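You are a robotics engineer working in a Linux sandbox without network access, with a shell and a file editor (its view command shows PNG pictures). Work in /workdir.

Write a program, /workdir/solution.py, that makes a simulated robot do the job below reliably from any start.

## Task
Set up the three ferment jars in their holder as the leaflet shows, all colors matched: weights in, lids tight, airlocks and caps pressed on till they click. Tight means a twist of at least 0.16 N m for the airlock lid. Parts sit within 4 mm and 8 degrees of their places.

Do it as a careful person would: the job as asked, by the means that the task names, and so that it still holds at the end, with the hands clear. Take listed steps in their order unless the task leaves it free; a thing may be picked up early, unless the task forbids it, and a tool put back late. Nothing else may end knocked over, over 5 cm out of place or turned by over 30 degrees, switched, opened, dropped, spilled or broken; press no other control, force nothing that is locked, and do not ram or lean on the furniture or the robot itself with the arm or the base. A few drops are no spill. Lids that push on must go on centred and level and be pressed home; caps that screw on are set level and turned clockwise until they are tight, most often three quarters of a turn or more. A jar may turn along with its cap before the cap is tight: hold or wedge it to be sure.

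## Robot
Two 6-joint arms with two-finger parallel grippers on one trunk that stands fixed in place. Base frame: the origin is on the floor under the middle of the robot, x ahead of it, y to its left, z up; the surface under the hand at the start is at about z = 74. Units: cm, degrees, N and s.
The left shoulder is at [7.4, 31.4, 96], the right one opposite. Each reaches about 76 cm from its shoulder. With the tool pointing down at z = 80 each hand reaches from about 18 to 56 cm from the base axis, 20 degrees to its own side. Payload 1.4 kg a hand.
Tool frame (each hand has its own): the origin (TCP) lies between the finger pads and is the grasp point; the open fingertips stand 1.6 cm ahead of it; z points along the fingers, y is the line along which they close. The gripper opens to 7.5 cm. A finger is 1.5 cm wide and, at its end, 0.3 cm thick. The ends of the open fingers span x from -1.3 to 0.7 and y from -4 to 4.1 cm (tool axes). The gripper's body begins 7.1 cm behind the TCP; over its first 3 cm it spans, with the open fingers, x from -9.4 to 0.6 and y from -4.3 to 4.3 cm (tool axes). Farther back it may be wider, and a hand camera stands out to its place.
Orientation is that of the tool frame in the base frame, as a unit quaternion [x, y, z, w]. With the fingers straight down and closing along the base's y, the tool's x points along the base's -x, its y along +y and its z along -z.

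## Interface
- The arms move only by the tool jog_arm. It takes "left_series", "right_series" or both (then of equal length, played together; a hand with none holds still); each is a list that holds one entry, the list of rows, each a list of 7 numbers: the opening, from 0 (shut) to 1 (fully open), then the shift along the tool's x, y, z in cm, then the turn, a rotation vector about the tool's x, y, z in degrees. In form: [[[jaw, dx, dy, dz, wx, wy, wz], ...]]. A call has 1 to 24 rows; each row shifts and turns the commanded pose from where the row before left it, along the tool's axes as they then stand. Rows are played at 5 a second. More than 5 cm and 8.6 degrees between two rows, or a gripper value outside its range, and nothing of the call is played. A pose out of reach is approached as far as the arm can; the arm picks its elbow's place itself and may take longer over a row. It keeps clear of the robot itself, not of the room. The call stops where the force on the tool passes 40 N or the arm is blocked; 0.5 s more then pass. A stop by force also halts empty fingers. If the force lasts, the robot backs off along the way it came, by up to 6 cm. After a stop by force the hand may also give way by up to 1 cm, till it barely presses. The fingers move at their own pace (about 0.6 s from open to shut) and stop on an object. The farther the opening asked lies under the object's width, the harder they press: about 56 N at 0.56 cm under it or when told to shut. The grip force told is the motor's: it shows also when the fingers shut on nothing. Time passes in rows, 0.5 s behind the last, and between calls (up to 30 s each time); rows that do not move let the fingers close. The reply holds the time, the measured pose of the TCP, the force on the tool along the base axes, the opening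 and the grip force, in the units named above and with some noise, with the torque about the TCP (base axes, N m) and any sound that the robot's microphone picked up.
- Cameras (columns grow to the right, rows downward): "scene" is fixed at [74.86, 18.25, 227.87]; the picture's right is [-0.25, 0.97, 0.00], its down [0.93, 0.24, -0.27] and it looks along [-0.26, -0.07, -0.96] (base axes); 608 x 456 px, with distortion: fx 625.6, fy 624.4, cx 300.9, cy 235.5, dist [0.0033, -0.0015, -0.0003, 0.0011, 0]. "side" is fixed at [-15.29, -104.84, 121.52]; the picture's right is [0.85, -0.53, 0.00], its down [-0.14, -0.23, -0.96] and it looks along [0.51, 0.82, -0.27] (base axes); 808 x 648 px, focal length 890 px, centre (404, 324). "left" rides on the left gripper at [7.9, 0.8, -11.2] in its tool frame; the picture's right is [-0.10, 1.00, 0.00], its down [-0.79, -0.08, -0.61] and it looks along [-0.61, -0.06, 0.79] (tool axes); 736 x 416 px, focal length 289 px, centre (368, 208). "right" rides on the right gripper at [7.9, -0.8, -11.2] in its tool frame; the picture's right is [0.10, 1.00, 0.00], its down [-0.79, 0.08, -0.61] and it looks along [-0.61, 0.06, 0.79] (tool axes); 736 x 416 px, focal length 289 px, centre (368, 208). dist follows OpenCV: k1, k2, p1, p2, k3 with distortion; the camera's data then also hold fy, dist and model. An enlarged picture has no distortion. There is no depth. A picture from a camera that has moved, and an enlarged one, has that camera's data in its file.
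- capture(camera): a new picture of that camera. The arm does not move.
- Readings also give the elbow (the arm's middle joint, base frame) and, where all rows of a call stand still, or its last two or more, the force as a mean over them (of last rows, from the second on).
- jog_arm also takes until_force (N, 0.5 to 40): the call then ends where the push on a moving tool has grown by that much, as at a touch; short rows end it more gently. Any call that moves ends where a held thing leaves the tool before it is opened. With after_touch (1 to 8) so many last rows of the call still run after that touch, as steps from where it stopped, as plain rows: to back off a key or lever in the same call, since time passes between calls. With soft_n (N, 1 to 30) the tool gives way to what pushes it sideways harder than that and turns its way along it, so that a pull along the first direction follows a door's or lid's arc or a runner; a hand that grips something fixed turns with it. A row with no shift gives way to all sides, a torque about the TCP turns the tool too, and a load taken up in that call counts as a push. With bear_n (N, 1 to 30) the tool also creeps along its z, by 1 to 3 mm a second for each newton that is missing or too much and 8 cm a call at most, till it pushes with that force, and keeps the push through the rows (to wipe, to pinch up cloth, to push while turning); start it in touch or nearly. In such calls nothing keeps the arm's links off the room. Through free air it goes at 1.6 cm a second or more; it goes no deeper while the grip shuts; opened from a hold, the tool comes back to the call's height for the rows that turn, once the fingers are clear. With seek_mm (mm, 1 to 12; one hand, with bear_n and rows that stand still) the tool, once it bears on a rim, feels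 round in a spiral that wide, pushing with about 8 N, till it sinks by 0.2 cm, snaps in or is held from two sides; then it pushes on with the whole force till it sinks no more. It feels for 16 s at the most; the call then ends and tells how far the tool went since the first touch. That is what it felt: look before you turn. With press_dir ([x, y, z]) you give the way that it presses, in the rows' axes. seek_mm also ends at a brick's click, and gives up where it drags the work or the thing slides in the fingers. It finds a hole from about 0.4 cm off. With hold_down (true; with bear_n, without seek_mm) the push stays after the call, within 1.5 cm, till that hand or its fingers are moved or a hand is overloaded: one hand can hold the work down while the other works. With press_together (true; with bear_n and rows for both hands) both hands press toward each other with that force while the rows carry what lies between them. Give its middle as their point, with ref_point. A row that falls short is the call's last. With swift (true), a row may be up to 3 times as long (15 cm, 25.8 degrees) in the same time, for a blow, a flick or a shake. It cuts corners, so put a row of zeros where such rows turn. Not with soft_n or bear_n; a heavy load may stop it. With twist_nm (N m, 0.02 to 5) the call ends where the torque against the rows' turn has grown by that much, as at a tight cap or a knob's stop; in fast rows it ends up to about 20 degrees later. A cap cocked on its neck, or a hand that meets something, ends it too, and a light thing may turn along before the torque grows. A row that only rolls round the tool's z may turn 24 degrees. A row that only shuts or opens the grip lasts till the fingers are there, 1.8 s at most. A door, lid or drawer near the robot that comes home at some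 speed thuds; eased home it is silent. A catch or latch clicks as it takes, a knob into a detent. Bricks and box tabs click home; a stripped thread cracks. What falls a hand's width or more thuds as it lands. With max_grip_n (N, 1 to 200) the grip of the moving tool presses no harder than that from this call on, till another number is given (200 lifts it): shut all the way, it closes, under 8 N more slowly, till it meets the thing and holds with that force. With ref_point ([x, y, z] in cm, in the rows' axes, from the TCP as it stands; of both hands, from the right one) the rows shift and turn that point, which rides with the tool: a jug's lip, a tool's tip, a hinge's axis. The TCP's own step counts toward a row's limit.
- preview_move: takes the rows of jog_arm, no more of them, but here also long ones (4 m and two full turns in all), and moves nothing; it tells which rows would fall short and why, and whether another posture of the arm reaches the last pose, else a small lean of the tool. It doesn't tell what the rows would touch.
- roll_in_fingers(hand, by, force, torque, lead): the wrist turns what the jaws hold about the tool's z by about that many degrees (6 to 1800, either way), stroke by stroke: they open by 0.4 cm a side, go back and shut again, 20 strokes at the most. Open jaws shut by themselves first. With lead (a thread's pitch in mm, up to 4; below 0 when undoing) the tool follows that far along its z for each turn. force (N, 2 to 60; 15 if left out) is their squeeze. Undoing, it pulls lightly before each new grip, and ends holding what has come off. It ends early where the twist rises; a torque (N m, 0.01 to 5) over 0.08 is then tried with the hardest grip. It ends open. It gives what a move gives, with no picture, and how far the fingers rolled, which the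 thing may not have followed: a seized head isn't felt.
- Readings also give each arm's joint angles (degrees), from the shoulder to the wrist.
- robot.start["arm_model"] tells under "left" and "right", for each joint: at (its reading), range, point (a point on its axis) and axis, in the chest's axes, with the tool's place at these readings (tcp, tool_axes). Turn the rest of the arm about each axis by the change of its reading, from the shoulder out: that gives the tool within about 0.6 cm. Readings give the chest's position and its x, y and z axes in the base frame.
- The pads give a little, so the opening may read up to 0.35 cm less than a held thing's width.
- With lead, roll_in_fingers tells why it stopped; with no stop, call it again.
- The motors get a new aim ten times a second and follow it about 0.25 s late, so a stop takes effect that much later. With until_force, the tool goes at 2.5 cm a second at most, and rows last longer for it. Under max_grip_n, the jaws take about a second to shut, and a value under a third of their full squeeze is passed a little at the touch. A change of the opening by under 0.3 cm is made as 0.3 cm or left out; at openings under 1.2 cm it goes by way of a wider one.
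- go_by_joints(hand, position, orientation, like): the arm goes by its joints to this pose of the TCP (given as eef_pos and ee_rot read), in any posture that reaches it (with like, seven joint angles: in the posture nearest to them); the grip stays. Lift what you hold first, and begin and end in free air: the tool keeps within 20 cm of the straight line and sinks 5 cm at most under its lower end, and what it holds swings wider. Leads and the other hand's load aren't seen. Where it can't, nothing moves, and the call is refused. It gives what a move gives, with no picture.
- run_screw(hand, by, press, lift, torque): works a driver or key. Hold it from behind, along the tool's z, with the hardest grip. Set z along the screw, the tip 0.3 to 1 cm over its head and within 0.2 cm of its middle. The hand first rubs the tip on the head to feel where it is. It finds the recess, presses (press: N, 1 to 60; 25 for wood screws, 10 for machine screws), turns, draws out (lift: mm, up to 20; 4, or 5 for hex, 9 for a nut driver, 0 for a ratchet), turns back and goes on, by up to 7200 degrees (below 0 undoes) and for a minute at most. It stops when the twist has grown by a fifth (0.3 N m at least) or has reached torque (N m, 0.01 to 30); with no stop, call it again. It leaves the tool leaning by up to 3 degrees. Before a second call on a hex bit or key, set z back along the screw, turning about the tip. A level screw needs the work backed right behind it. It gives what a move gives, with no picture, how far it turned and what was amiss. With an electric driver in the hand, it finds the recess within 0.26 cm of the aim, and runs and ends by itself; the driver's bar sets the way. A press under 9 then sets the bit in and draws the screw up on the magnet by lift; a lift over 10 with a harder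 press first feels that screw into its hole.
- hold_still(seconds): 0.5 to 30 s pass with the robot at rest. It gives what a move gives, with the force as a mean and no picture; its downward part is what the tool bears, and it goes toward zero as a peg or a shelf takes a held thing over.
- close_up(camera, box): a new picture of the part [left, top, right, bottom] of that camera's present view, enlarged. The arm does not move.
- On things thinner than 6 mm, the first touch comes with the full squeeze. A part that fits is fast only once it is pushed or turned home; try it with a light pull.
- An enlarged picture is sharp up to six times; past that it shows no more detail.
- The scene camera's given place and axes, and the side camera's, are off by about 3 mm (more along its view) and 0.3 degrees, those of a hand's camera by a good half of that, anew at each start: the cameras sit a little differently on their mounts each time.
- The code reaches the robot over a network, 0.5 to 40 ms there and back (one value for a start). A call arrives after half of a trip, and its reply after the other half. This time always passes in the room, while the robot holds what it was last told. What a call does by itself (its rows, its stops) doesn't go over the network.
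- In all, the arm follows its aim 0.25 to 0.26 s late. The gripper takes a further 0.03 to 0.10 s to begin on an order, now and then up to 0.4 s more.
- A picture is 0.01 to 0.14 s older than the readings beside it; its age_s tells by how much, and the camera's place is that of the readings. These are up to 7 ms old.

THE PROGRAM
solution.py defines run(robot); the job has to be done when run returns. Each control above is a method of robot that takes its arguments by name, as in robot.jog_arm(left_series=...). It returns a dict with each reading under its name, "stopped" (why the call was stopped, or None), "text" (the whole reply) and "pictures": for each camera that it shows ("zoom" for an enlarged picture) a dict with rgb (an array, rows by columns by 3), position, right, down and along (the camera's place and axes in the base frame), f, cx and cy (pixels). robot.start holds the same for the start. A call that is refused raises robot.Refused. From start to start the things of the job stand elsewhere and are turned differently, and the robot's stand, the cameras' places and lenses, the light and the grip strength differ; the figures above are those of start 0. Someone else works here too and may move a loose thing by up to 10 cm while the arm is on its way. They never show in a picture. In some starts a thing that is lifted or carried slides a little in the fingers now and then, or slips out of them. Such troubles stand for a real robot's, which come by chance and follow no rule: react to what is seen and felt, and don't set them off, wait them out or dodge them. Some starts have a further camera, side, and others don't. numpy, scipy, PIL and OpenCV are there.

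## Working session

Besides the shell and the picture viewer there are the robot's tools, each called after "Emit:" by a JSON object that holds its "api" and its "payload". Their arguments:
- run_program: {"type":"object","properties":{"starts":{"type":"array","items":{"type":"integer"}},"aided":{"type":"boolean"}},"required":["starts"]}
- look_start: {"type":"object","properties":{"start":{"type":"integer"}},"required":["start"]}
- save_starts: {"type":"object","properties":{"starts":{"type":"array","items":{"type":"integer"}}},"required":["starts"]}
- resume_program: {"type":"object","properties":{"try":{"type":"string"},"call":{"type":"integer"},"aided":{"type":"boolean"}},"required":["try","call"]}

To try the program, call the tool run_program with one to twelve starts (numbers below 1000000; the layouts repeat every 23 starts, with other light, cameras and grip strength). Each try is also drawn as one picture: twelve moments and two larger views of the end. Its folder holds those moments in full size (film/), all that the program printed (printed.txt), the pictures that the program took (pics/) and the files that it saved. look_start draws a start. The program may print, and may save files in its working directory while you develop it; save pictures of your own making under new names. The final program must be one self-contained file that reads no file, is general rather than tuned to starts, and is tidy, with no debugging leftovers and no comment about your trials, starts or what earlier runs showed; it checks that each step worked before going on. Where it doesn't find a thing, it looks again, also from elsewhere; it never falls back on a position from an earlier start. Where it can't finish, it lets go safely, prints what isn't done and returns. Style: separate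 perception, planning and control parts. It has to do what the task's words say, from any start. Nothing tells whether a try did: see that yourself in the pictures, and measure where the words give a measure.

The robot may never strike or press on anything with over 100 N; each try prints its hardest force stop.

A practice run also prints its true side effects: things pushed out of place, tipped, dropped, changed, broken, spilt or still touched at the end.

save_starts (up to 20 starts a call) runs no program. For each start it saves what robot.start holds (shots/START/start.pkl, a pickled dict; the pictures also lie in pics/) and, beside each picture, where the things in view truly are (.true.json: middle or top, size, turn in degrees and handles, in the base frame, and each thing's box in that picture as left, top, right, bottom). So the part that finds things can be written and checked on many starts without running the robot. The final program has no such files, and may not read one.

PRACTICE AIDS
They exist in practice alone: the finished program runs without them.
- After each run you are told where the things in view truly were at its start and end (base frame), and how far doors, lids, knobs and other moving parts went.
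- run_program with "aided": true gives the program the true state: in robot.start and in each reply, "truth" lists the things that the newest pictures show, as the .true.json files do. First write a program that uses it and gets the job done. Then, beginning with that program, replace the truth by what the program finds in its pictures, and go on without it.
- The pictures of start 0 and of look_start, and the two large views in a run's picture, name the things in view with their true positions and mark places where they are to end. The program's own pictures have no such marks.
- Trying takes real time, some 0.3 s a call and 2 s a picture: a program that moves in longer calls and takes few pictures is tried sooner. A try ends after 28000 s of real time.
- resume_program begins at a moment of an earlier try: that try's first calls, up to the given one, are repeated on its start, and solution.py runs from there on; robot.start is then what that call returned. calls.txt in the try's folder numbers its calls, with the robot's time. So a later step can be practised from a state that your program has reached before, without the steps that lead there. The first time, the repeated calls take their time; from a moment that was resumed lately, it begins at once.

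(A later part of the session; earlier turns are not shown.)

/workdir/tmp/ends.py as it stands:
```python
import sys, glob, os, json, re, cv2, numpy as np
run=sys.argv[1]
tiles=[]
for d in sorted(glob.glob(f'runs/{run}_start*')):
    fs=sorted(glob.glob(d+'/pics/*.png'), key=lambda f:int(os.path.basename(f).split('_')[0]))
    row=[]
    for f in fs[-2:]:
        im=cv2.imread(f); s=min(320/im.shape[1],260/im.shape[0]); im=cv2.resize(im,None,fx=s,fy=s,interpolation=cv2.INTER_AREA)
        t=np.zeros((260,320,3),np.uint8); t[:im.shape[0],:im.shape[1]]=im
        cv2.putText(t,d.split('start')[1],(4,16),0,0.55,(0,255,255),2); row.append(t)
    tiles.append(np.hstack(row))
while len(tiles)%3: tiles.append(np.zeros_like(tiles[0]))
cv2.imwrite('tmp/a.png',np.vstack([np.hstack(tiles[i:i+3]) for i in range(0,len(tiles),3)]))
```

Emit:
{"api": "run_program", "payload": {"starts": [224,225,226,227,228,229,230,231,232,233,234,235]}}

```text
start 224: the program ran to its end; ended at 1314 s after 893 calls; force stops 0; side effects: none; picture: runs/040_start224/film.png
truly, at the start (base frame, cm): jar holder middle [41.2, 6.5, 74.9], turned 8.0 degrees; cabbage ferment jar middle [59.8, 40.4, 79.9], turned -8.0 degrees; pickling weight middle [47.0, 46.6, 76.2], turned 49.0 degrees; beet ferment jar middle [57.0, 32.0, 80.2], turned 65.0 degrees; pickling weight middle [43.7, 35.6, 76.2], turned 98.0 degrees; carrot ferment jar middle [57.9, 53.6, 79.9], turned -157.0 degrees; pickling weight middle [40.7, 26.0, 76.1], turned 18.0 degrees; airlock lid middle [52.0, -32.1, 76.1], turned -75.0 degrees; airlock middle [66.6, -15.7, 75.6], turned 157.0 degrees; airlock cap middle [41.0, -21.5, 75.5], turned 90.0 degrees; airlock lid middle [49.0, -12.5, 76.1], turned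 90.0 degrees; airlock middle [57.0, -21.5, 78.7], turned 90.0 degrees; airlock cap middle [39.9, -27.4, 75.5], turned 146.0 degrees; airlock lid middle [49.0, -21.5, 76.1], turned 90.0 degrees; airlock middle [58.9, -27.4, 76.4], turned 72.0 degrees; airlock cap middle [40.7, -14.4, 75.5], turned 39.0 degrees
truly, at the end (base frame, cm): jar holder middle [41.2, 6.6, 74.9], turned 8.0 degrees; cabbage ferment jar middle [31.5, 6.5, 79.8], turned -84.0 degrees; pickling weight middle [31.5, 6.4, 83.4], turned 96.0 degrees; beet ferment jar middle [41.1, 7.8, 79.8], turned 6.0 degrees; pickling weight middle [41.0, 7.8, 83.4], turned 14.0 degrees; carrot ferment jar middle [50.6, 9.1, 79.8], turned -174.0 degrees; pickling weight middle [50.5, 9.0, 83.4], turned 50.0 degrees; airlock lid middle [31.5, 6.4, 85.2], turned 111.0 degrees; airlock middle [31.5, 6.4, 88.8], turned 58.0 degrees; airlock cap middle [31.5, 6.4, 92.1], turned 128.0 degrees; airlock lid middle [41.1, 7.8, 85.2], turned -85.0 degrees; airlock middle [41.1, 7.8, 88.8], turned 128.0 degrees; airlock cap middle [41.1, 7.8, 92.1], turned 92.0 degrees; airlock lid middle [50.6, 9.1, 85.2], turned -25.0 degrees; airlock middle [50.6, 9.1, 88.8], turned 126.0 degrees; airlock cap middle [50.6, 9.1, 92.1], turned 46.0 degrees
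All three jars are set up.

start 225: the program ran to its end; ended at 1325 s after 965 calls; force stops 0; side effects: none; picture: runs/040_start225/film.png
truly, at the start (base frame, cm): jar holder middle [42.5, 11.5, 74.9], turned 146.0 degrees; cabbage ferment jar middle [53.6, 40.0, 80.2], turned 110.0 degrees; pickling weight middle [41.7, 50.7, 76.2], turned -109.0 degrees; beet ferment jar middle [54.8, 31.8, 80.2], turned -93.0 degrees; pickling weight middle [45.4, 37.4, 76.2], turned -39.0 degrees; carrot ferment jar middle [50.5, 49.8, 80.2], turned -105.0 degrees; pickling weight middle [48.1, 28.4, 76.2], turned 85.0 degrees; airlock lid middle [48.0, -28.3, 76.1], turned 87.0 degrees; airlock middle [56.9, -10.7, 78.7], turned 87.0 degrees; airlock cap middle [40.4, -19.0, 75.5], turned 87.0 degrees; airlock lid middle [48.9, -10.4, 76.1], turned 87.0 degrees; airlock middle [63.7, -20.1, 75.6], turned -1.0 degrees; airlock cap middle [40.0, -28.0, 75.5], turned 87.0 degrees; airlock lid middle [48.4, -19.3, 76.1], turned 87.0 degrees; airlock middle [64.0, -31.1, 75.6], turned 177.0 degrees; airlock cap middle [39.0, -12.7, 75.5], turned -150.0 degrees
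truly, at the end (base frame, cm): jar holder middle [42.6, 11.5, 74.9], turned 146.0 degrees; cabbage ferment jar middle [50.0, 5.1, 79.8], turned 56.0 degrees; pickling weight middle [50.1, 5.1, 83.4], turned -143.0 degrees; beet ferment jar middle [42.1, 10.6, 79.8], turned -34.0 degrees; pickling weight middle [34.1, 16.0, 83.4], turned -124.0 degrees; carrot ferment jar middle [34.0, 15.9, 79.8], turned -125.0 degrees; pickling weight middle [42.2, 10.5, 83.4], turned 0.0 degrees; airlock lid middle [50.0, 5.1, 85.2], turned -96.0 degrees; airlock middle [50.0, 5.1, 88.8], turned 157.0 degrees; airlock cap middle [50.0, 5.1, 92.1], turned 116.0 degrees; airlock lid middle [42.1, 10.6, 85.2], turned -48.0 degrees; airlock middle [42.1, 10.6, 88.8], turned 55.0 degrees; airlock cap middle [42.1, 10.6, 92.1], turned 55.0 degrees; airlock lid middle [34.0, 15.9, 85.2], turned -58.0 degrees; airlock middle [34.0, 15.9, 88.8], turned 120.0 degrees; airlock cap middle [34.0, 15.9, 92.1], turned -124.0 degrees
All three jars are set up.

start 226: the program ran to its end; ended at 1328 s after 879 calls; force stops 0; side effects: none; picture: runs/040_start226/film.png
truly, at the start (base frame, cm): jar holder middle [51.6, 17.5, 74.9], turned -93.0 degrees; cabbage ferment jar middle [58.8, 49.7, 80.2], turned 63.0 degrees; pickling weight middle [47.2, 63.1, 76.0], turned 135.0 degrees; beet ferment jar middle [59.5, 39.9, 80.2], turned -91.0 degrees; pickling weight middle [48.8, 48.2, 76.2], turned 88.0 degrees; carrot ferment jar middle [59.7, 57.9, 80.2], turned -91.0 degrees; pickling weight middle [47.9, 41.6, 76.2], turned 40.0 degrees; airlock lid middle [54.0, -20.5, 76.1], turned 90.0 degrees; airlock middle [63.6, -5.4, 76.4], turned 94.0 degrees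; airlock cap middle [46.0, -13.8, 75.5], turned -4.0 degrees; airlock lid middle [54.0, -2.5, 76.1], turned 90.0 degrees; airlock middle [60.3, 8.1, 75.6], turned -51.0 degrees; airlock cap middle [46.0, -20.5, 75.5], turned 90.0 degrees; airlock lid middle [54.0, -11.5, 76.1], turned 90.0 degrees; airlock middle [70.1, -13.0, 75.6], turned -4.0 degrees; airlock cap middle [47.1, -5.5, 75.5], turned 95.0 degrees
truly, at the end (base frame, cm): jar holder middle [51.4, 17.6, 74.9], turned -94.0 degrees; cabbage ferment jar middle [53.3, 27.1, 79.8], turned 84.0 degrees; pickling weight middle [51.9, 8.1, 83.4], turned 39.0 degrees; beet ferment jar middle [52.6, 17.5, 79.8], turned 175.0 degrees; pickling weight middle [52.7, 17.4, 83.4], turned 83.0 degrees; carrot ferment jar middle [51.9, 7.9, 79.8], turned -96.0 degrees; pickling weight middle [53.3, 27.1, 83.4], turned 35.0 degrees; airlock lid middle [53.3, 27.1, 85.2], turned -27.0 degrees; airlock middle [53.3, 27.1, 88.8], turned 161.0 degrees; airlock cap middle [53.3, 27.1, 92.1], turned 22.0 degrees; airlock lid middle [52.6, 17.5, 85.2], turned -115.0 degrees; airlock middle [52.6, 17.5, 88.8], turned 12.0 degrees; airlock cap middle [52.6, 17.5, 92.1], turned 116.0 degrees; airlock lid middle [51.9, 7.9, 85.2], turned -113.0 degrees; airlock middle [51.9, 7.9, 88.8], turned 28.0 degrees; airlock cap middle [51.9, 7.9, 92.1], turned 61.0 degrees
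All three jars are set up.

start 227: the program ran to its end; ended at 1366 s after 921 calls; force stops 0; side effects: none; picture: runs/040_start227/film.png
truly, at the start (base frame, cm): jar holder middle [50.2, 4.0, 74.9], turned 0.0 degrees; cabbage ferment jar middle [56.9, 33.8, 80.2], turned 174.0 degrees; pickling weight middle [46.4, 48.8, 76.1], turned -97.0 degrees; beet ferment jar middle [57.7, 22.7, 80.2], turned -39.0 degrees; pickling weight middle [44.9, 36.8, 76.2], turned -124.0 degrees; carrot ferment jar middle [59.2, 46.9, 80.2], turned -2.0 degrees; pickling weight middle [45.3, 28.8, 76.2], turned 83.0 degrees; airlock lid middle [52.7, -36.2, 76.1], turned 88.0 degrees; airlock middle [64.3, -11.8, 75.6], turned 173.0 degrees; airlock cap middle [45.0, -27.0, 75.5], turned 88.0 degrees; airlock lid middle [53.2, -18.2, 76.1], turned 88.0 degrees; airlock middle [61.0, -27.4, 78.7], turned 88.0 degrees; airlock cap middle [44.7, -36.0, 75.5], turned 88.0 degrees; airlock lid middle [52.1, -26.2, 76.1], turned -67.0 degrees; airlock middle [60.4, -32.9, 76.4], turned -70.0 degrees; airlock cap middle [43.8, -17.6, 75.5], turned -22.0 degrees
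truly, at the end (base frame, cm): jar holder middle [50.4, 4.0, 74.9], turned -1.0 degrees; cabbage ferment jar middle [40.8, 5.3, 79.8], turned 177.0 degrees; pickling weight middle [60.1, 5.0, 83.4], turned -140.0 degrees; beet ferment jar middle [50.4, 5.2, 79.8], turned -93.0 degrees; pickling weight middle [40.9, 5.3, 83.4], turned -127.0 degrees; carrot ferment jar middle [60.0, 5.0, 79.8], turned -2.0 degrees; pickling weight middle [50.4, 5.0, 83.4], turned 40.0 degrees; airlock lid middle [40.8, 5.3, 85.2], turned 15.0 degrees; airlock middle [40.8, 5.3, 88.8], turned 139.0 degrees; airlock cap middle [40.8, 5.3, 92.1], turned -163.0 degrees; airlock lid middle [50.4, 5.2, 85.2], turned -103.0 degrees; airlock middle [50.4, 5.2, 88.8], turned 130.0 degrees; airlock cap middle [50.4, 5.2, 92.1], turned 88.0 degrees; airlock lid middle [60.0, 5.0, 85.2], turned 160.0 degrees; airlock middle [60.0, 5.0, 88.8], turned 126.0 degrees; airlock cap middle [60.0, 5.0, 92.1], turned 7.0 degrees
All three jars are set up.

start 228: the program ran to its end; ended at 1755 s after 1235 calls; force stops 0; side effects: none; picture: runs/040_start228/film.png
truly, at the start (base frame, cm): jar holder middle [52.9, 1.5, 74.9], turned 178.0 degrees; cabbage ferment jar middle [63.0, 22.3, 80.2], turned 150.0 degrees; pickling weight middle [48.3, 44.5, 76.2], turned 19.0 degrees; beet ferment jar middle [54.3, 26.5, 80.2], turned 95.0 degrees; pickling weight middle [66.3, 33.2, 75.4], turned -121.0 degrees; carrot ferment jar middle [59.9, 45.8, 80.2], turned 68.0 degrees; pickling weight middle [48.7, 35.6, 76.2], turned 33.0 degrees; airlock lid middle [51.8, -37.9, 76.1], turned 145.0 degrees; airlock middle [71.4, -15.3, 75.6], turned -170.0 degrees; airlock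 cap middle [46.0, -26.5, 75.5], turned 90.0 degrees; airlock lid middle [54.0, -17.5, 76.1], turned 90.0 degrees; airlock middle [63.5, -22.4, 76.4], turned 48.0 degrees; airlock cap middle [43.7, -35.8, 75.5], turned 117.0 degrees; airlock lid middle [54.0, -26.5, 76.1], turned 90.0 degrees; airlock middle [71.1, -32.1, 75.6], turned 177.0 degrees; airlock cap middle [44.4, -15.0, 75.5], turned -64.0 degrees
truly, at the end (base frame, cm): jar holder middle [53.3, 1.3, 74.9], turned 178.0 degrees; cabbage ferment jar middle [62.9, -0.3, 79.8], turned 87.0 degrees; pickling weight middle [53.1, 0.1, 83.4], turned -48.0 degrees; beet ferment jar middle [53.2, 0.1, 79.8], turned 87.0 degrees; pickling weight middle [43.8, 0.5, 83.4], turned 177.0 degrees; carrot ferment jar middle [43.7, 0.5, 79.8], turned -3.0 degrees; pickling weight middle [62.8, -0.4, 83.4], turned 43.0 degrees; airlock lid middle [62.9, -0.3, 85.2], turned -36.0 degrees; airlock middle [62.9, -0.3, 88.8], turned -84.0 degrees; airlock cap middle [62.9, -0.3, 92.1], turned 67.0 degrees; airlock lid middle [53.2, 0.1, 85.2], turned -103.0 degrees; airlock middle [53.2, 0.1, 88.8], turned 133.0 degrees; airlock cap middle [53.2, 0.1, 92.1], turned -157.0 degrees; airlock lid middle [43.7, 0.5, 85.2], turned -74.0 degrees; airlock middle [43.7, 0.5, 88.8], turned -95.0 degrees; airlock cap middle [43.7, 0.5, 92.1], turned -46.0 degrees
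weight: the fingers closed to 0.0 cm on the weight
weight: the weight has moved
green airlock: the fingers stay 1.3 cm from their place on the green airlock
purple airlock: the fingers stay 0.7 cm from their place on the purple airlock
All three jars are set up.

start 229: the program ran to its end; ended at 1264 s after 860 calls; force stops 0; side effects: none; picture: runs/040_start229/film.png
truly, at the start (base frame, cm): jar holder middle [43.5, 7.4, 74.9], turned -179.0 degrees; cabbage ferment jar middle [56.2, 37.7, 80.2], turned -96.0 degrees; pickling weight middle [45.0, 51.0, 76.2], turned 161.0 degrees; beet ferment jar middle [55.2, 28.8, 80.2], turned -96.0 degrees; pickling weight middle [45.9, 43.7, 76.2], turned -1.0 degrees; carrot ferment jar middle [59.8, 46.9, 80.2], turned 130.0 degrees; pickling weight middle [42.7, 34.8, 76.2], turned 72.0 degrees; airlock lid middle [47.8, -29.6, 76.1], turned 92.0 degrees; airlock middle [55.3, -11.4, 78.7], turned 92.0 degrees; airlock cap middle [39.5, -20.8, 75.5], turned 92.0 degrees; airlock lid middle [48.5, -11.1, 76.1], turned -118.0 degrees; airlock middle [55.5, -20.4, 78.7], turned 92.0 degrees; airlock cap middle [39.8, -29.8, 75.5], turned 92.0 degrees; airlock lid middle [47.5, -20.6, 76.1], turned 92.0 degrees; airlock middle [55.0, -25.1, 76.4], turned 74.0 degrees; airlock cap middle [39.3, -11.8, 75.5], turned 92.0 degrees
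truly, at the end (base frame, cm): jar holder middle [43.6, 7.5, 74.9], turned -179.0 degrees; cabbage ferment jar middle [53.2, 6.4, 79.8], turned -91.0 degrees; pickling weight middle [53.4, 6.3, 83.4], turned 120.0 degrees; beet ferment jar middle [43.6, 6.3, 79.8], turned 179.0 degrees; pickling weight middle [43.8, 6.3, 83.4], turned -32.0 degrees; carrot ferment jar middle [34.1, 6.2, 79.8], turned -1.0 degrees; pickling weight middle [34.0, 6.2, 83.4], turned -60.0 degrees; airlock lid middle [53.2, 6.4, 85.2], turned 0.0 degrees; airlock middle [53.2, 6.4, 88.8], turned 111.0 degrees; airlock cap middle [53.2, 6.4, 92.1], turned 152.0 degrees; airlock lid middle [43.6, 6.3, 85.2], turned 79.0 degrees; airlock middle [43.6, 6.3, 88.8], turned 131.0 degrees; airlock cap middle [43.6, 6.3, 92.1], turned 53.0 degrees; airlock lid middle [34.1, 6.2, 85.2], turned -120.0 degrees; airlock middle [34.1, 6.2, 88.8], turned -94.0 degrees; airlock cap middle [34.1, 6.2, 92.1], turned 63.0 degrees
All three jars are set up.

start 230: the program ran to its end; ended at 1282 s after 845 calls; force stops 0; side effects: none; picture: runs/040_start230/film.png
truly, at the start (base frame, cm): jar holder middle [42.8, 14.9, 74.9], turned 30.0 degrees; cabbage ferment jar middle [56.2, 45.2, 80.2], turned -157.0 degrees; pickling weight middle [46.1, 58.4, 76.0], turned -155.0 degrees; beet ferment jar middle [54.5, 35.5, 80.2], turned -90.0 degrees; pickling weight middle [41.3, 48.4, 76.2], turned 179.0 degrees; carrot ferment jar middle [54.5, 53.5, 80.2], turned -90.0 degrees; pickling weight middle [47.0, 35.2, 76.2], turned 109.0 degrees; airlock lid middle [49.0, -25.5, 76.1], turned 90.0 degrees; airlock middle [67.2, -11.1, 75.6], turned 177.0 degrees; airlock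 cap middle [39.0, -13.8, 75.5], turned 175.0 degrees; airlock lid middle [48.2, -5.2, 76.1], turned 9.0 degrees; airlock middle [41.3, -21.5, 76.4], turned 164.0 degrees; airlock cap middle [42.5, -27.5, 75.5], turned -3.0 degrees; airlock lid middle [49.0, -16.5, 76.1], turned 90.0 degrees; airlock middle [57.0, -25.5, 78.7], turned 90.0 degrees; airlock cap middle [39.3, -5.4, 75.5], turned 1.0 degrees
truly, at the end (base frame, cm): jar holder middle [42.8, 15.0, 74.9], turned 30.0 degrees; cabbage ferment jar middle [33.9, 11.3, 79.8], turned -152.0 degrees; pickling weight middle [50.6, 20.8, 83.4], turned 174.0 degrees; beet ferment jar middle [42.3, 16.0, 79.8], turned -61.0 degrees; pickling weight middle [33.9, 11.3, 83.4], turned 116.0 degrees; carrot ferment jar middle [50.6, 20.8, 79.8], turned -62.0 degrees; pickling weight middle [42.2, 16.0, 83.4], turned 46.0 degrees; airlock lid middle [33.9, 11.3, 85.2], turned 37.0 degrees; airlock middle [33.9, 11.3, 88.8], turned 14.0 degrees; airlock cap middle [33.9, 11.3, 92.1], turned -155.0 degrees; airlock lid middle [42.3, 16.0, 85.2], turned -144.0 degrees; airlock middle [42.3, 16.0, 88.8], turned 175.0 degrees; airlock cap middle [42.3, 16.0, 92.1], turned 107.0 degrees; airlock lid middle [50.6, 20.8, 85.2], turned -51.0 degrees; airlock middle [50.6, 20.8, 88.8], turned 107.0 degrees; airlock cap middle [50.6, 20.8, 92.1], turned -39.0 degrees
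All three jars are set up.

start 231: the program ran to its end; ended at 1332 s after 884 calls; force stops 0; side effects: none; picture: runs/040_start231/film.png
truly, at the start (base frame, cm): jar holder middle [46.8, 15.6, 74.9], turned -35.0 degrees; cabbage ferment jar middle [59.3, 49.0, 80.2], turned -7.0 degrees; pickling weight middle [46.1, 55.8, 76.2], turned 81.0 degrees; beet ferment jar middle [60.9, 38.4, 80.2], turned -27.0 degrees; pickling weight middle [45.2, 45.9, 76.2], turned -1.0 degrees; carrot ferment jar middle [56.7, 59.2, 80.0], turned -34.0 degrees; pickling weight middle [51.9, 38.2, 76.2], turned 90.0 degrees; airlock lid middle [53.5, -27.9, 76.1], turned 156.0 degrees; airlock middle [63.5, -3.9, 76.4], turned 97.0 degrees; airlock cap middle [46.0, -16.5, 75.5], turned 90.0 degrees; airlock lid middle [53.9, -6.2, 76.1], turned 135.0 degrees; airlock middle [62.0, -16.5, 78.7], turned 90.0 degrees; airlock cap middle [46.0, -25.5, 75.5], turned 90.0 degrees; airlock lid middle [54.0, -16.5, 76.1], turned 90.0 degrees; airlock middle [61.2, -21.6, 76.4], turned 87.0 degrees; airlock cap middle [46.0, -7.5, 75.5], turned 90.0 degrees
truly, at the end (base frame, cm): jar holder middle [46.9, 15.7, 74.9], turned -35.0 degrees; cabbage ferment jar middle [39.7, 22.1, 79.8], turned -126.0 degrees; pickling weight middle [55.6, 11.2, 83.4], turned 43.0 degrees; beet ferment jar middle [47.6, 16.7, 79.8], turned -127.0 degrees; pickling weight middle [39.6, 22.2, 83.4], turned -33.0 degrees; carrot ferment jar middle [55.5, 11.2, 79.8], turned -126.0 degrees; pickling weight middle [47.7, 16.6, 83.4], turned 55.0 degrees; airlock lid middle [39.7, 22.1, 85.2], turned -9.0 degrees; airlock middle [39.7, 22.1, 88.8], turned 93.0 degrees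; airlock cap middle [39.7, 22.1, 92.1], turned 106.0 degrees; airlock lid middle [47.6, 16.7, 85.2], turned -70.0 degrees; airlock middle [47.6, 16.7, 88.8], turned 146.0 degrees; airlock cap middle [47.6, 16.7, 92.1], turned 76.0 degrees; airlock lid middle [55.5, 11.2, 85.2], turned -97.0 degrees; airlock middle [55.5, 11.2, 88.8], turned -151.0 degrees; airlock cap middle [55.5, 11.2, 92.1], turned 116.0 degrees
All three jars are set up.

start 232: the program ran to its end; ended at 1614 s after 1153 calls; force stops 0; side effects: none; picture: runs/040_start232/film.png
truly, at the start (base frame, cm): jar holder middle [51.2, 5.8, 74.9], turned 14.0 degrees; cabbage ferment jar middle [66.7, 28.9, 79.8], turned -6.0 degrees; pickling weight middle [48.5, 38.5, 76.2], turned 90.0 degrees; beet ferment jar middle [59.5, 20.5, 80.2], turned -90.0 degrees; pickling weight middle [50.2, 30.0, 76.2], turned 165.0 degrees; carrot ferment jar middle [58.4, 41.8, 80.2], turned -110.0 degrees; pickling weight middle [51.7, 23.2, 76.2], turned -121.0 degrees; airlock lid middle [54.0, -40.5, 76.1], turned 90.0 degrees; airlock middle [61.9, -15.8, 75.8], turned 143.0 degrees; airlock cap middle [44.8, -30.5, 75.5], turned 110.0 degrees; airlock lid middle [54.0, -22.5, 76.1], turned 90.0 degrees; airlock middle [70.1, -27.7, 75.6], turned -176.0 degrees; airlock cap middle [45.8, -37.6, 75.5], turned -23.0 degrees; airlock lid middle [54.0, -31.5, 76.1], turned 90.0 degrees; airlock middle [64.8, -35.0, 76.3], turned -87.0 degrees; airlock cap middle [46.0, -22.5, 75.5], turned 90.0 degrees
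truly, at the end (base frame, cm): jar holder middle [51.4, 5.9, 74.9], turned 13.0 degrees; cabbage ferment jar middle [41.8, 4.9, 79.8], turned -79.0 degrees; pickling weight middle [41.9, 4.8, 83.4], turned 100.0 degrees; beet ferment jar middle [51.2, 7.1, 79.8], turned -77.0 degrees; pickling weight middle [51.3, 7.1, 83.4], turned 136.0 degrees; carrot ferment jar middle [60.5, 9.2, 79.8], turned -168.0 degrees; pickling weight middle [60.6, 9.2, 83.4], turned -139.0 degrees; airlock lid middle [41.8, 4.9, 85.2], turned 21.0 degrees; airlock middle [41.8, 4.9, 88.8], turned -173.0 degrees; airlock cap middle [41.8, 4.9, 92.1], turned -166.0 degrees; airlock lid middle [51.2, 7.1, 85.2], turned -19.0 degrees; airlock middle [51.2, 7.1, 88.8], turned -126.0 degrees; airlock cap middle [51.2, 7.1, 92.1], turned 91.0 degrees; airlock lid middle [60.5, 9.2, 85.2], turned -18.0 degrees; airlock middle [60.5, 9.2, 88.8], turned 162.0 degrees; airlock cap middle [60.5, 9.2, 92.1], turned 104.0 degrees
purple airlock: the fingers stay 0.6 cm from their place on the purple airlock
purple airlock: the fingers stay 1.0 cm from their place on the purple airlock
purple airlock: the fingers stay 0.9 cm from their place on the purple airlock
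All three jars are set up.

start 233: the program ran to its end; ended at 1267 s after 851 calls; force stops 0; side effects: none; picture: runs/040_start233/film.png
truly, at the start (base frame, cm): jar holder middle [41.0, 5.4, 74.9], turned 21.0 degrees; cabbage ferment jar middle [52.0, 33.1, 80.2], turned 154.0 degrees; pickling weight middle [43.3, 46.3, 76.2], turned -150.0 degrees; beet ferment jar middle [61.2, 29.0, 79.8], turned -5.0 degrees; pickling weight middle [61.2, 21.5, 75.4], turned -14.0 degrees; carrot ferment jar middle [51.8, 45.6, 80.2], turned -69.0 degrees; pickling weight middle [44.5, 36.9, 76.2], turned 92.0 degrees; airlock lid middle [49.0, -35.5, 76.1], turned 90.0 degrees; airlock middle [57.0, -17.5, 78.7], turned 90.0 degrees; airlock cap middle [40.1, -25.8, 75.5], turned 28.0 degrees; airlock lid middle [49.0, -17.5, 76.1], turned 90.0 degrees; airlock middle [57.0, -26.5, 78.7], turned 90.0 degrees; airlock cap middle [41.0, -35.5, 75.5], turned 90.0 degrees; airlock lid middle [49.0, -26.5, 76.1], turned 90.0 degrees; airlock middle [57.0, -35.5, 78.7], turned 90.0 degrees; airlock cap middle [42.0, -12.6, 75.2], turned 103.0 degrees
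truly, at the end (base frame, cm): jar holder middle [41.1, 5.3, 74.9], turned 21.0 degrees; cabbage ferment jar middle [31.7, 3.0, 79.8], turned 19.0 degrees; pickling weight middle [31.7, 3.0, 83.4], turned 140.0 degrees; beet ferment jar middle [40.7, 6.5, 79.8], turned -71.0 degrees; pickling weight middle [49.6, 9.8, 83.4], turned 15.0 degrees; carrot ferment jar middle [49.6, 9.9, 79.8], turned -70.0 degrees; pickling weight middle [40.8, 6.4, 83.4], turned 112.0 degrees; airlock lid middle [31.7, 3.0, 85.2], turned -72.0 degrees; airlock middle [31.7, 3.0, 88.8], turned 114.0 degrees; airlock cap middle [31.7, 3.0, 92.1], turned 49.0 degrees; airlock lid middle [40.7, 6.5, 85.2], turned -40.0 degrees; airlock middle [40.7, 6.5, 88.8], turned 112.0 degrees; airlock cap middle [40.7, 6.5, 92.1], turned 50.0 degrees; airlock lid middle [49.6, 9.9, 85.2], turned -100.0 degrees; airlock middle [49.6, 9.9, 88.8], turned 121.0 degrees; airlock cap middle [49.6, 9.9, 92.1], turned -168.0 degrees
All three jars are set up.

start 234: the program ran to its end; ended at 1492 s after 980 calls; force stops 0; side effects: none; picture: runs/040_start234/film.png
truly, at the start (base frame, cm): jar holder middle [52.0, 12.9, 74.9], turned -4.0 degrees; cabbage ferment jar middle [56.6, 44.4, 80.2], turned -106.0 degrees; pickling weight middle [44.3, 54.0, 76.2], turned 177.0 degrees; beet ferment jar middle [59.9, 31.1, 80.2], turned 70.0 degrees; pickling weight middle [43.8, 46.1, 76.2], turned -33.0 degrees; carrot ferment jar middle [55.2, 56.5, 80.2], turned 135.0 degrees; pickling weight middle [49.4, 33.3, 76.2], turned -138.0 degrees; airlock lid middle [51.4, -26.0, 76.1], turned -11.0 degrees; airlock middle [70.9, -9.6, 75.6], turned 164.0 degrees; airlock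 cap middle [44.8, -15.3, 75.5], turned 4.0 degrees; airlock lid middle [54.0, -7.5, 76.1], turned 90.0 degrees; airlock middle [61.4, 4.4, 75.6], turned -58.0 degrees; airlock cap middle [43.8, -23.1, 75.5], turned 83.0 degrees; airlock lid middle [55.7, -15.9, 76.1], turned 12.0 degrees; airlock middle [57.8, -20.0, 76.4], turned 130.0 degrees; airlock cap middle [44.8, -7.6, 75.5], turned 138.0 degrees
truly, at the end (base frame, cm): jar holder middle [51.7, 12.9, 74.9], turned -4.0 degrees; cabbage ferment jar middle [42.2, 14.7, 79.8], turned 175.0 degrees; pickling weight middle [51.8, 14.1, 83.4], turned 173.0 degrees; beet ferment jar middle [51.9, 14.1, 79.8], turned -4.0 degrees; pickling weight middle [42.3, 14.7, 83.4], turned -38.0 degrees; carrot ferment jar middle [61.4, 13.4, 79.8], turned 86.0 degrees; pickling weight middle [61.5, 13.5, 83.4], turned -154.0 degrees; airlock lid middle [42.2, 14.7, 85.2], turned -126.0 degrees; airlock middle [42.2, 14.7, 88.8], turned 102.0 degrees; airlock cap middle [42.2, 14.7, 92.1], turned 0.0 degrees; airlock lid middle [51.9, 14.1, 85.2], turned -115.0 degrees; airlock middle [51.9, 14.1, 88.8], turned -54.0 degrees; airlock cap middle [51.9, 14.1, 92.1], turned 90.0 degrees; airlock lid middle [61.4, 13.4, 85.2], turned -173.0 degrees; airlock middle [61.4, 13.4, 88.8], turned 63.0 degrees; airlock cap middle [61.4, 13.4, 92.1], turned -166.0 degrees
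purple airlock: stopped in row 6 (left hand): the held thing left the tool; the commanded pose is now the measured one
All three jars are set up.

start 235: the program ran to its end; ended at 1462 s after 987 calls; force stops 0; side effects: none; picture: runs/040_start235/film.png
truly, at the start (base frame, cm): jar holder middle [47.0, 19.0, 74.9], turned -90.0 degrees; cabbage ferment jar middle [60.6, 51.7, 79.9], turned 176.0 degrees; pickling weight middle [45.9, 57.7, 76.2], turned -71.0 degrees; beet ferment jar middle [59.9, 38.7, 80.0], turned -123.0 degrees; pickling weight middle [46.5, 48.2, 76.2], turned -42.0 degrees; carrot ferment jar middle [56.9, 64.3, 79.9], turned 32.0 degrees; pickling weight middle [38.1, 48.7, 76.0], turned 81.0 degrees; airlock lid middle [49.0, -20.5, 76.1], turned 90.0 degrees; airlock middle [55.7, -7.2, 76.4], turned -114.0 degrees; airlock cap middle [41.0, -11.5, 75.5], turned 90.0 degrees; airlock lid middle [49.0, -2.5, 76.1], turned 90.0 degrees; airlock middle [55.2, -16.7, 76.4], turned -127.0 degrees; airlock cap middle [38.8, -18.6, 75.5], turned -56.0 degrees; airlock lid middle [49.0, -11.5, 76.1], turned 90.0 degrees; airlock middle [61.2, -32.9, 75.6], turned 92.0 degrees; airlock cap middle [39.9, 0.0, 75.5], turned 16.0 degrees
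truly, at the end (base frame, cm): jar holder middle [47.1, 19.0, 74.9], turned -90.0 degrees; cabbage ferment jar middle [48.3, 28.6, 79.8], turned 178.0 degrees; pickling weight middle [48.3, 28.6, 83.4], turned -164.0 degrees; beet ferment jar middle [48.3, 19.0, 79.8], turned 178.0 degrees; pickling weight middle [48.3, 9.4, 83.4], turned -87.0 degrees; carrot ferment jar middle [48.3, 9.4, 79.8], turned -2.0 degrees; pickling weight middle [48.4, 18.9, 83.4], turned -145.0 degrees; airlock lid middle [48.3, 28.6, 85.2], turned -82.0 degrees; airlock middle [48.3, 28.6, 88.8], turned 68.0 degrees; airlock cap middle [48.3, 28.6, 92.1], turned 70.0 degrees; airlock lid middle [48.3, 19.0, 85.2], turned -112.0 degrees; airlock middle [48.3, 19.0, 88.8], turned 158.0 degrees; airlock cap middle [48.3, 19.0, 92.1], turned -26.0 degrees; airlock lid middle [48.3, 9.4, 85.2], turned -120.0 degrees; airlock middle [48.3, 9.4, 88.8], turned -115.0 degrees; airlock cap middle [48.3, 9.4, 92.1], turned -45.0 degrees
weight: stopped in row 6 (left hand): the held thing left the tool; the commanded pose is now the measured one
All three jars are set up.
```

```bash
cd /workdir && md5sum solution.py && cat tmp/pockets.py && python tmp/pockets.py <<'E'
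224 41.2 6.6 8 31.5 6.5 -84 41.1 7.8 6 50.6 9.1 -174
225 42.6 11.5 146 50.0 5.1 56 42.1 10.6 -34 34.0 15.9 -125
226 51.4 17.6 -94 53.3 27.1 84 52.6 17.5 175 51.9 7.9 -96
227 50.4 4.0 -1 40.8 5.3 177 50.4 5.2 -93 60.0 5.0 -2
228 53.3 1.3 178 62.9 -0.3 87 53.2 0.1 87 43.7 0.5 -3
229 43.6 7.5 -179 53.2 6.4 -91 43.6 6.3 179 34.1 6.2 -1
230 42.8 15.0 30 33.9 11.3 -152 42.3 16.0 -61 50.6 20.8 -62
231 46.9 15.7 -35 39.7 22.1 -126 47.6 16.7 -127 55.5 11.2 -126
232 51.4 5.9 13 41.8 4.9 -79 51.2 7.1 -77 60.5 9.2 -168
233 41.1 5.3 21 31.7 3.0 19 40.7 6.5 -71 49.6 9.9 -70
234 51.7 12.9 -4 42.2 14.7 175 51.9 14.1 -4 61.4 13.4 86
235 47.1 19.0 -90 48.3 28.6 178 48.3 19.0 178 48.3 9.4 -2
E
python tmp/ends.py 040; ls runs/040_start234
```

```text
a3c73ca175491ea0dcd24bfee0912d18  solution.py
import sys, numpy as np
for line in sys.stdin:
    s,*v=line.split(); v=np.array(v,float); h,a=v[:2],np.radians(v[2]); R=np.array([[np.cos(a),np.sin(a)],[-np.sin(a),np.cos(a)]])
    j=v[3:].reshape(3,3)
    off=np.linalg.norm((j[:,:2]-h)@R.T-[(-9.6,1.2),(0,1.2),(9.6,1.2)],axis=1)
    print(s,'mm off',(10*off).round(1),'deg off',((j[:,2]-v[2]+45)%90-45))
224 mm off [0.5 0.7 0.7] deg off [-2. -2. -2.]
225 mm off [1.2 2.  0.4] deg off [ 0.  0. -1.]
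226 mm off [0.3 0.2 0.5] deg off [-2. -1. -2.]
227 mm off [0.7 0.2 0.4] deg off [-2. -2. -1.]
228 mm off [0.8 0.6 0.7] deg off [-1. -1. -1.]
229 mm off [0.7 0.2 1. ] deg off [-2. -2. -2.]
230 mm off [0.6 1.1 0.9] deg off [-2. -1. -2.]
231 mm off [0.9 0.2 0.5] deg off [-1. -2. -1.]
232 mm off [0.3 0.8 0.3] deg off [-2.  0. -1.]
233 mm off [0.2 0.9 0.5] deg off [-2. -2. -1.]
234 mm off [0.7 1.2 0.5] deg off [-1.  0.  0.]
235 mm off [0. 0. 0.] deg off [-2. -2. -2.]
calls.txt
film
film.png
pics
printed.txt
solution.py
```

View /workdir/runs/040_start234/film.png

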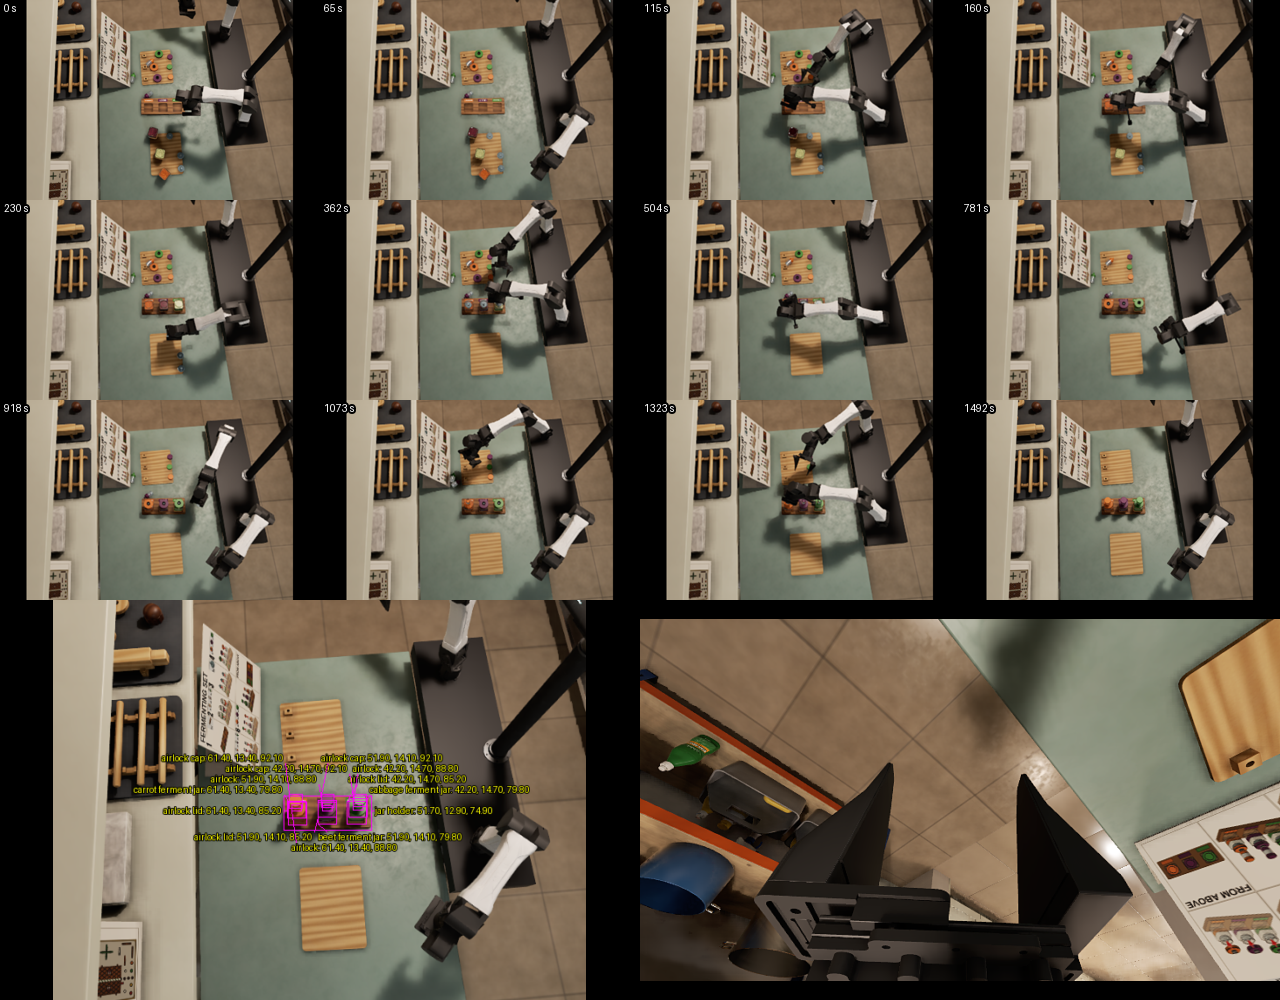

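View /workdir/tmp/a.png

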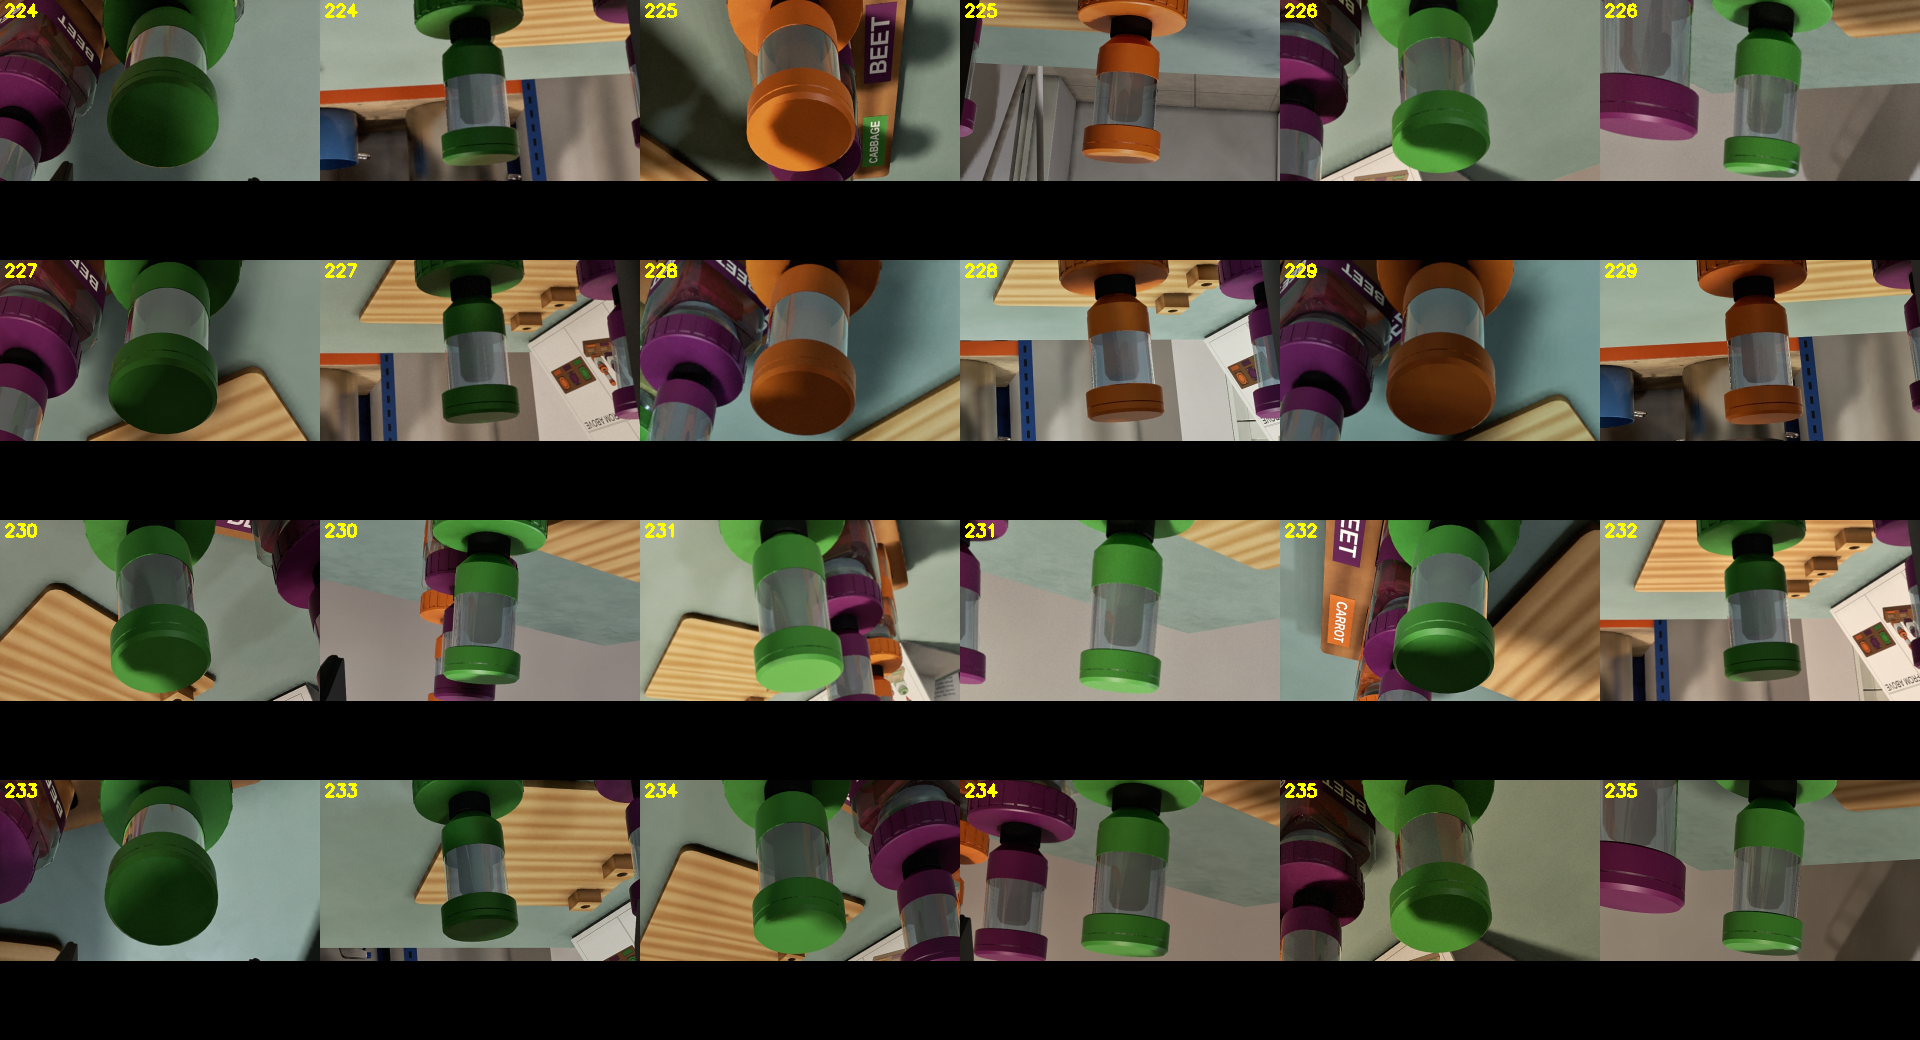

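```bash
cd /workdir && head -5 runs/040_start234/calls.txt | cut -c1-250; for d in runs/040_start2*; do echo $d clicks $(grep -ci click $d/calls.txt) thuds $(grep -ci thud $d/calls.txt) twist $(grep -ci -E "twist|torque" $d/calls.txt) crack $(grep -ci crack $d/calls.txt); done; grep -i -E "twist|torque" runs/040_start234/calls.txt | cut -c1-260 | head -20; sed -n 283,360p src/h_skills.py
```

```text
1 0.9 s go_by_joints
2 3.8 s jog_arm
3 4.6 s go_by_joints
4 7.0 s jog_arm
5 7.1 s close_up
runs/040_start224 clicks 0 thuds 0 twist 0 crack 0
runs/040_start225 clicks 0 thuds 0 twist 0 crack 0
runs/040_start226 clicks 0 thuds 0 twist 0 crack 0
runs/040_start227 clicks 0 thuds 0 twist 0 crack 0
runs/040_start228 clicks 0 thuds 0 twist 0 crack 0
runs/040_start229 clicks 0 thuds 0 twist 0 crack 0
runs/040_start230 clicks 0 thuds 0 twist 0 crack 0
runs/040_start231 clicks 0 thuds 0 twist 0 crack 0
runs/040_start232 clicks 0 thuds 0 twist 0 crack 0
runs/040_start233 clicks 0 thuds 0 twist 0 crack 0
runs/040_start234 clicks 0 thuds 0 twist 0 crack 0
runs/040_start235 clicks 0 thuds 0 twist 0 crack 0
                part.seated = aside < 0.3 and height < (spec.rest + spec.travel) / 2 and lean < 5
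            if part.seated:
                return
        raise BadHold(f'the {part} does not go in')

    def confirm(self, arm, part, fastened):
        """Looks from two sides at a part that has been let go at its seat, and notes how it sits."""
        spec = SPECS[part.kind]
        self.world.put_in_seat(part, fastened)
        part.fitted = False
        self.eyes.watch(arm)
        self.post_spotter(arm, part)
        shots, seat = self.eyes.view_seat(part, arm, self.spotter)
        part.attach(None)
        part.T = shifted(seat, UP * (0 if fastened else spec.rest))
        fit = self.eyes.measure(shots, part, pose_doubt(part, part.T, 0.25, 0.4, 4, 3))
        aside, height, lean = misfit(fit.T, seat)
        if fit.score < 0.28 and not part.engaged:
            part.lose(fallen=True)
            raise Trouble(f'the {part} does not show in its place')
        astray = aside > 0.45 or height > spec.rest + 0.4 or lean > 7
        if astray and not part.engaged:
            part.T, part.seated = fit.T, False
            raise Trouble(f'the {part} is {aside:.1f} cm beside its seat, {height:.1f} cm above it '
                          f'and leans by {lean:.0f} degrees')
        self.world.put_in_seat(part, fastened and (part.kind in SNAPPING or height < 0.35 and not astray))

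    # ---- fastening

    def press(self, arm):
        """Presses the held part down, harder and harder. Tells if it has clicked."""
        part, clicks = arm.held, arm.clicks
        with contextlib.suppress(Stopped):
            arm.set_opening(0, PRESSING_GRIP)
            for force in np.unique(np.minimum(PUSHES, arm.hardest_push(arm.T))):
                if arm.clicks == clicks and not part.engaged:
                    arm.push(force)
        part.engaged |= arm.clicks > clicks
        return part.engaged

    def twist(self, arm, centre, arc, step, torque):
        """Turns the held lid clockwise till the twist has grown by torque. Gives the turn, and if that ended it."""
        start, stiff = arm.T, False
        arm.bear(-3.0)
        angles = np.linspace(0, arc, int(arc / step - 0.01) + 2)[1:]
        poses = np.array([turned(start, -angle * UP, centre) for angle in angles])
        try:
            arm.follow(arm.joints_for(poses), free=False, twist_nm=torque)
        except Stopped as stop:
            if 'torque' not in str(stop):
                raise
            stiff = True
        return wrap(difference(start, arm.T)[5] - arc / 2) + arc / 2, stiff

    def screw(self, arm, start, arc):
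        """Turns the held lid stroke by stroke, each that long from the hand's pose start. Tells if it came tight.

        Near the thread's end, or once the twist has grown, the strokes are slow and harder, till they stall.
        """
        lid, grip = arm.held, arm.grip
        centre, total, stiff, stalls = lid.T[:3, 3], 0.0, False, 0
        for _ in range(int(THREAD_LENGTH / arc) + 8):
            loose = THREAD_LENGTH - 20 * DEG - total
            if loose > 8 * DEG and not stiff:
                turn, stiff = self.twist(arm, centre, min(arc, loose), 7.5 * DEG, SNUG_TWIST)
            else:
                turn, stiff = self.twist(arm, centre, min(arc, 30 * DEG), 1.25 * DEG, TIGHT_TWIST)
                stalls = (stalls + 1) * stiff
            total += turn
            lid.engaged |= total > np.pi
            if stalls >= (2 if total > 0.9 * THREAD_LENGTH else 3) and turn < 10 * DEG:
                return True
            self.open_hand(arm, 7.3)
            goal = shifted(start, -min(total / THREAD_LENGTH, 1) * SPECS['lid'].rest * UP)
            angles = np.linspace(max(turn, 0), 0, int(abs(turn) / (7.5 * DEG)) + 2)[1:]
            arm.follow(arm.joints_for(np.array([turned(goal, -angle * UP, centre) for angle in angles])))
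            arm.settle(goal, apply(arm.T, PINCH), 0.2, 0.3, 2.0, 3)
            self.shut(arm, lid, grip, TURNING_GRIP)
```

```bash
cd /workdir && grep -n -E "truth|open\(|pickle|imwrite|\.save|savez|np\.load|import " solution.py; echo ---; grep -n -i -E "start [0-9]|trial|debug|earlier run|TODO\b" solution.py | head; echo ---; grep -n "print(" solution.py; sed -n 1,30p solution.py
```

```text
5:import contextlib
6:import functools
7:import itertools
8:from typing import NamedTuple
10:import cv2
11:import numpy as np
12:from scipy.spatial import ConvexHull
13:from scipy.spatial.transform import Rotation
---
2820:            while todo := [part for part in parts if not part.fitted]:
2821:                self.find([self.world.holder, *todo])
2822:                self.persist(self.advance, plan_next(self.arms, self.world, todo))
---
2807:                print(f'{part}: {trouble}')
2832:        print(f'Not done: {", ".join(undone)}.' if undone else 'All three jars are set up.')
2840:        print(f'Giving up: {trouble}.')
"""Sets up three ferment jars in their holder: jars, weights, lids, airlocks, caps.

Lengths are in cm and forces in N. A pose is a 4x4 matrix, in the base frame unless named otherwise.
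"""
import contextlib
import functools
import itertools
from typing import NamedTuple

import cv2
import numpy as np
from scipy.spatial import ConvexHull
from scipy.spatial.transform import Rotation

UP = np.array([0.0, 0.0, 1.0])
DEG = np.pi / 180


def first(option):
    return option[0]


# ======================================================================================
# Geometry
# ======================================================================================

def unit(v):
    v = np.asarray(v, float)
    return v / (np.sqrt((v * v).sum(-1, keepdims=True)) + 1e-12)
```

```bash
cd /workdir && for d in runs/0*_start*; do if [ -f $d/solution.py ] && [ $(wc -l < $d/solution.py) -gt 1000 ]; then echo "$d $(wc -l < $d/solution.py) | $(tail -n 1 $d/printed.txt | cut -c1-110)"; fi; done; grep -n "TIGHT_TWIST *=\|SNUG_TWIST.*=" solution.py | head -3; md5sum solution.py runs/040_start235/solution.py
```

```text
runs/032_start200 2780 | All three jars are set up.
runs/032_start201 2780 | All three jars are set up.
runs/032_start202 2780 | All three jars are set up.
runs/032_start203 2780 | All three jars are set up.
runs/032_start204 2780 | All three jars are set up.
runs/032_start205 2780 | All three jars are set up.
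runs/032_start206 2780 | All three jars are set up.
runs/032_start207 2780 | All three jars are set up.
runs/032_start208 2780 | All three jars are set up.
runs/032_start209 2780 | All three jars are set up.
runs/032_start210 2780 | All three jars are set up.
runs/032_start211 2780 | All three jars are set up.
runs/037_start212 2820 | All three jars are set up.
runs/037_start213 2820 | All three jars are set up.
runs/037_start214 2820 | All three jars are set up.
runs/037_start215 2820 | Not done: green lid, purple lid, orange lid, green airlock, purple airlock, orange airlock, green cap, purple 
runs/037_start216 2820 | All three jars are set up.
runs/037_start217 2820 | All three jars are set up.
runs/037_start218 2820 | All three jars are set up.
runs/037_start219 2820 | All three jars are set up.
runs/037_start220 2820 | All three jars are set up.
runs/037_start221 2820 | All three jars are set up.
runs/037_start222 2820 | All three jars are set up.
runs/037_start223 2820 | All three jars are set up.
runs/040_start224 2842 | All three jars are set up.
runs/040_start225 2842 | All three jars are set up.
runs/040_start226 2842 | All three jars are set up.
runs/040_start227 2842 | All three jars are set up.
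runs/040_start228 2842 | All three jars are set up.
runs/040_start229 2842 | All three jars are set up.
runs/040_start230 2842 | All three jars are set up.
runs/040_start231 2842 | All three jars are set up.
runs/040_start232 2842 | All three jars are set up.
runs/040_start233 2842 | All three jars are set up.
runs/040_start234 2842 | All three jars are set up.
runs/040_start235 2842 | All three jars are set up.
2286:SNUG_TWIST, TIGHT_TWIST = 0.15, 0.4     # N m as read, with the joints' friction; the task asks for 0.16
a3c73ca175491ea0dcd24bfee0912d18  solution.py
a3c73ca175491ea0dcd24bfee0912d18  runs/040_start235/solution.py
```

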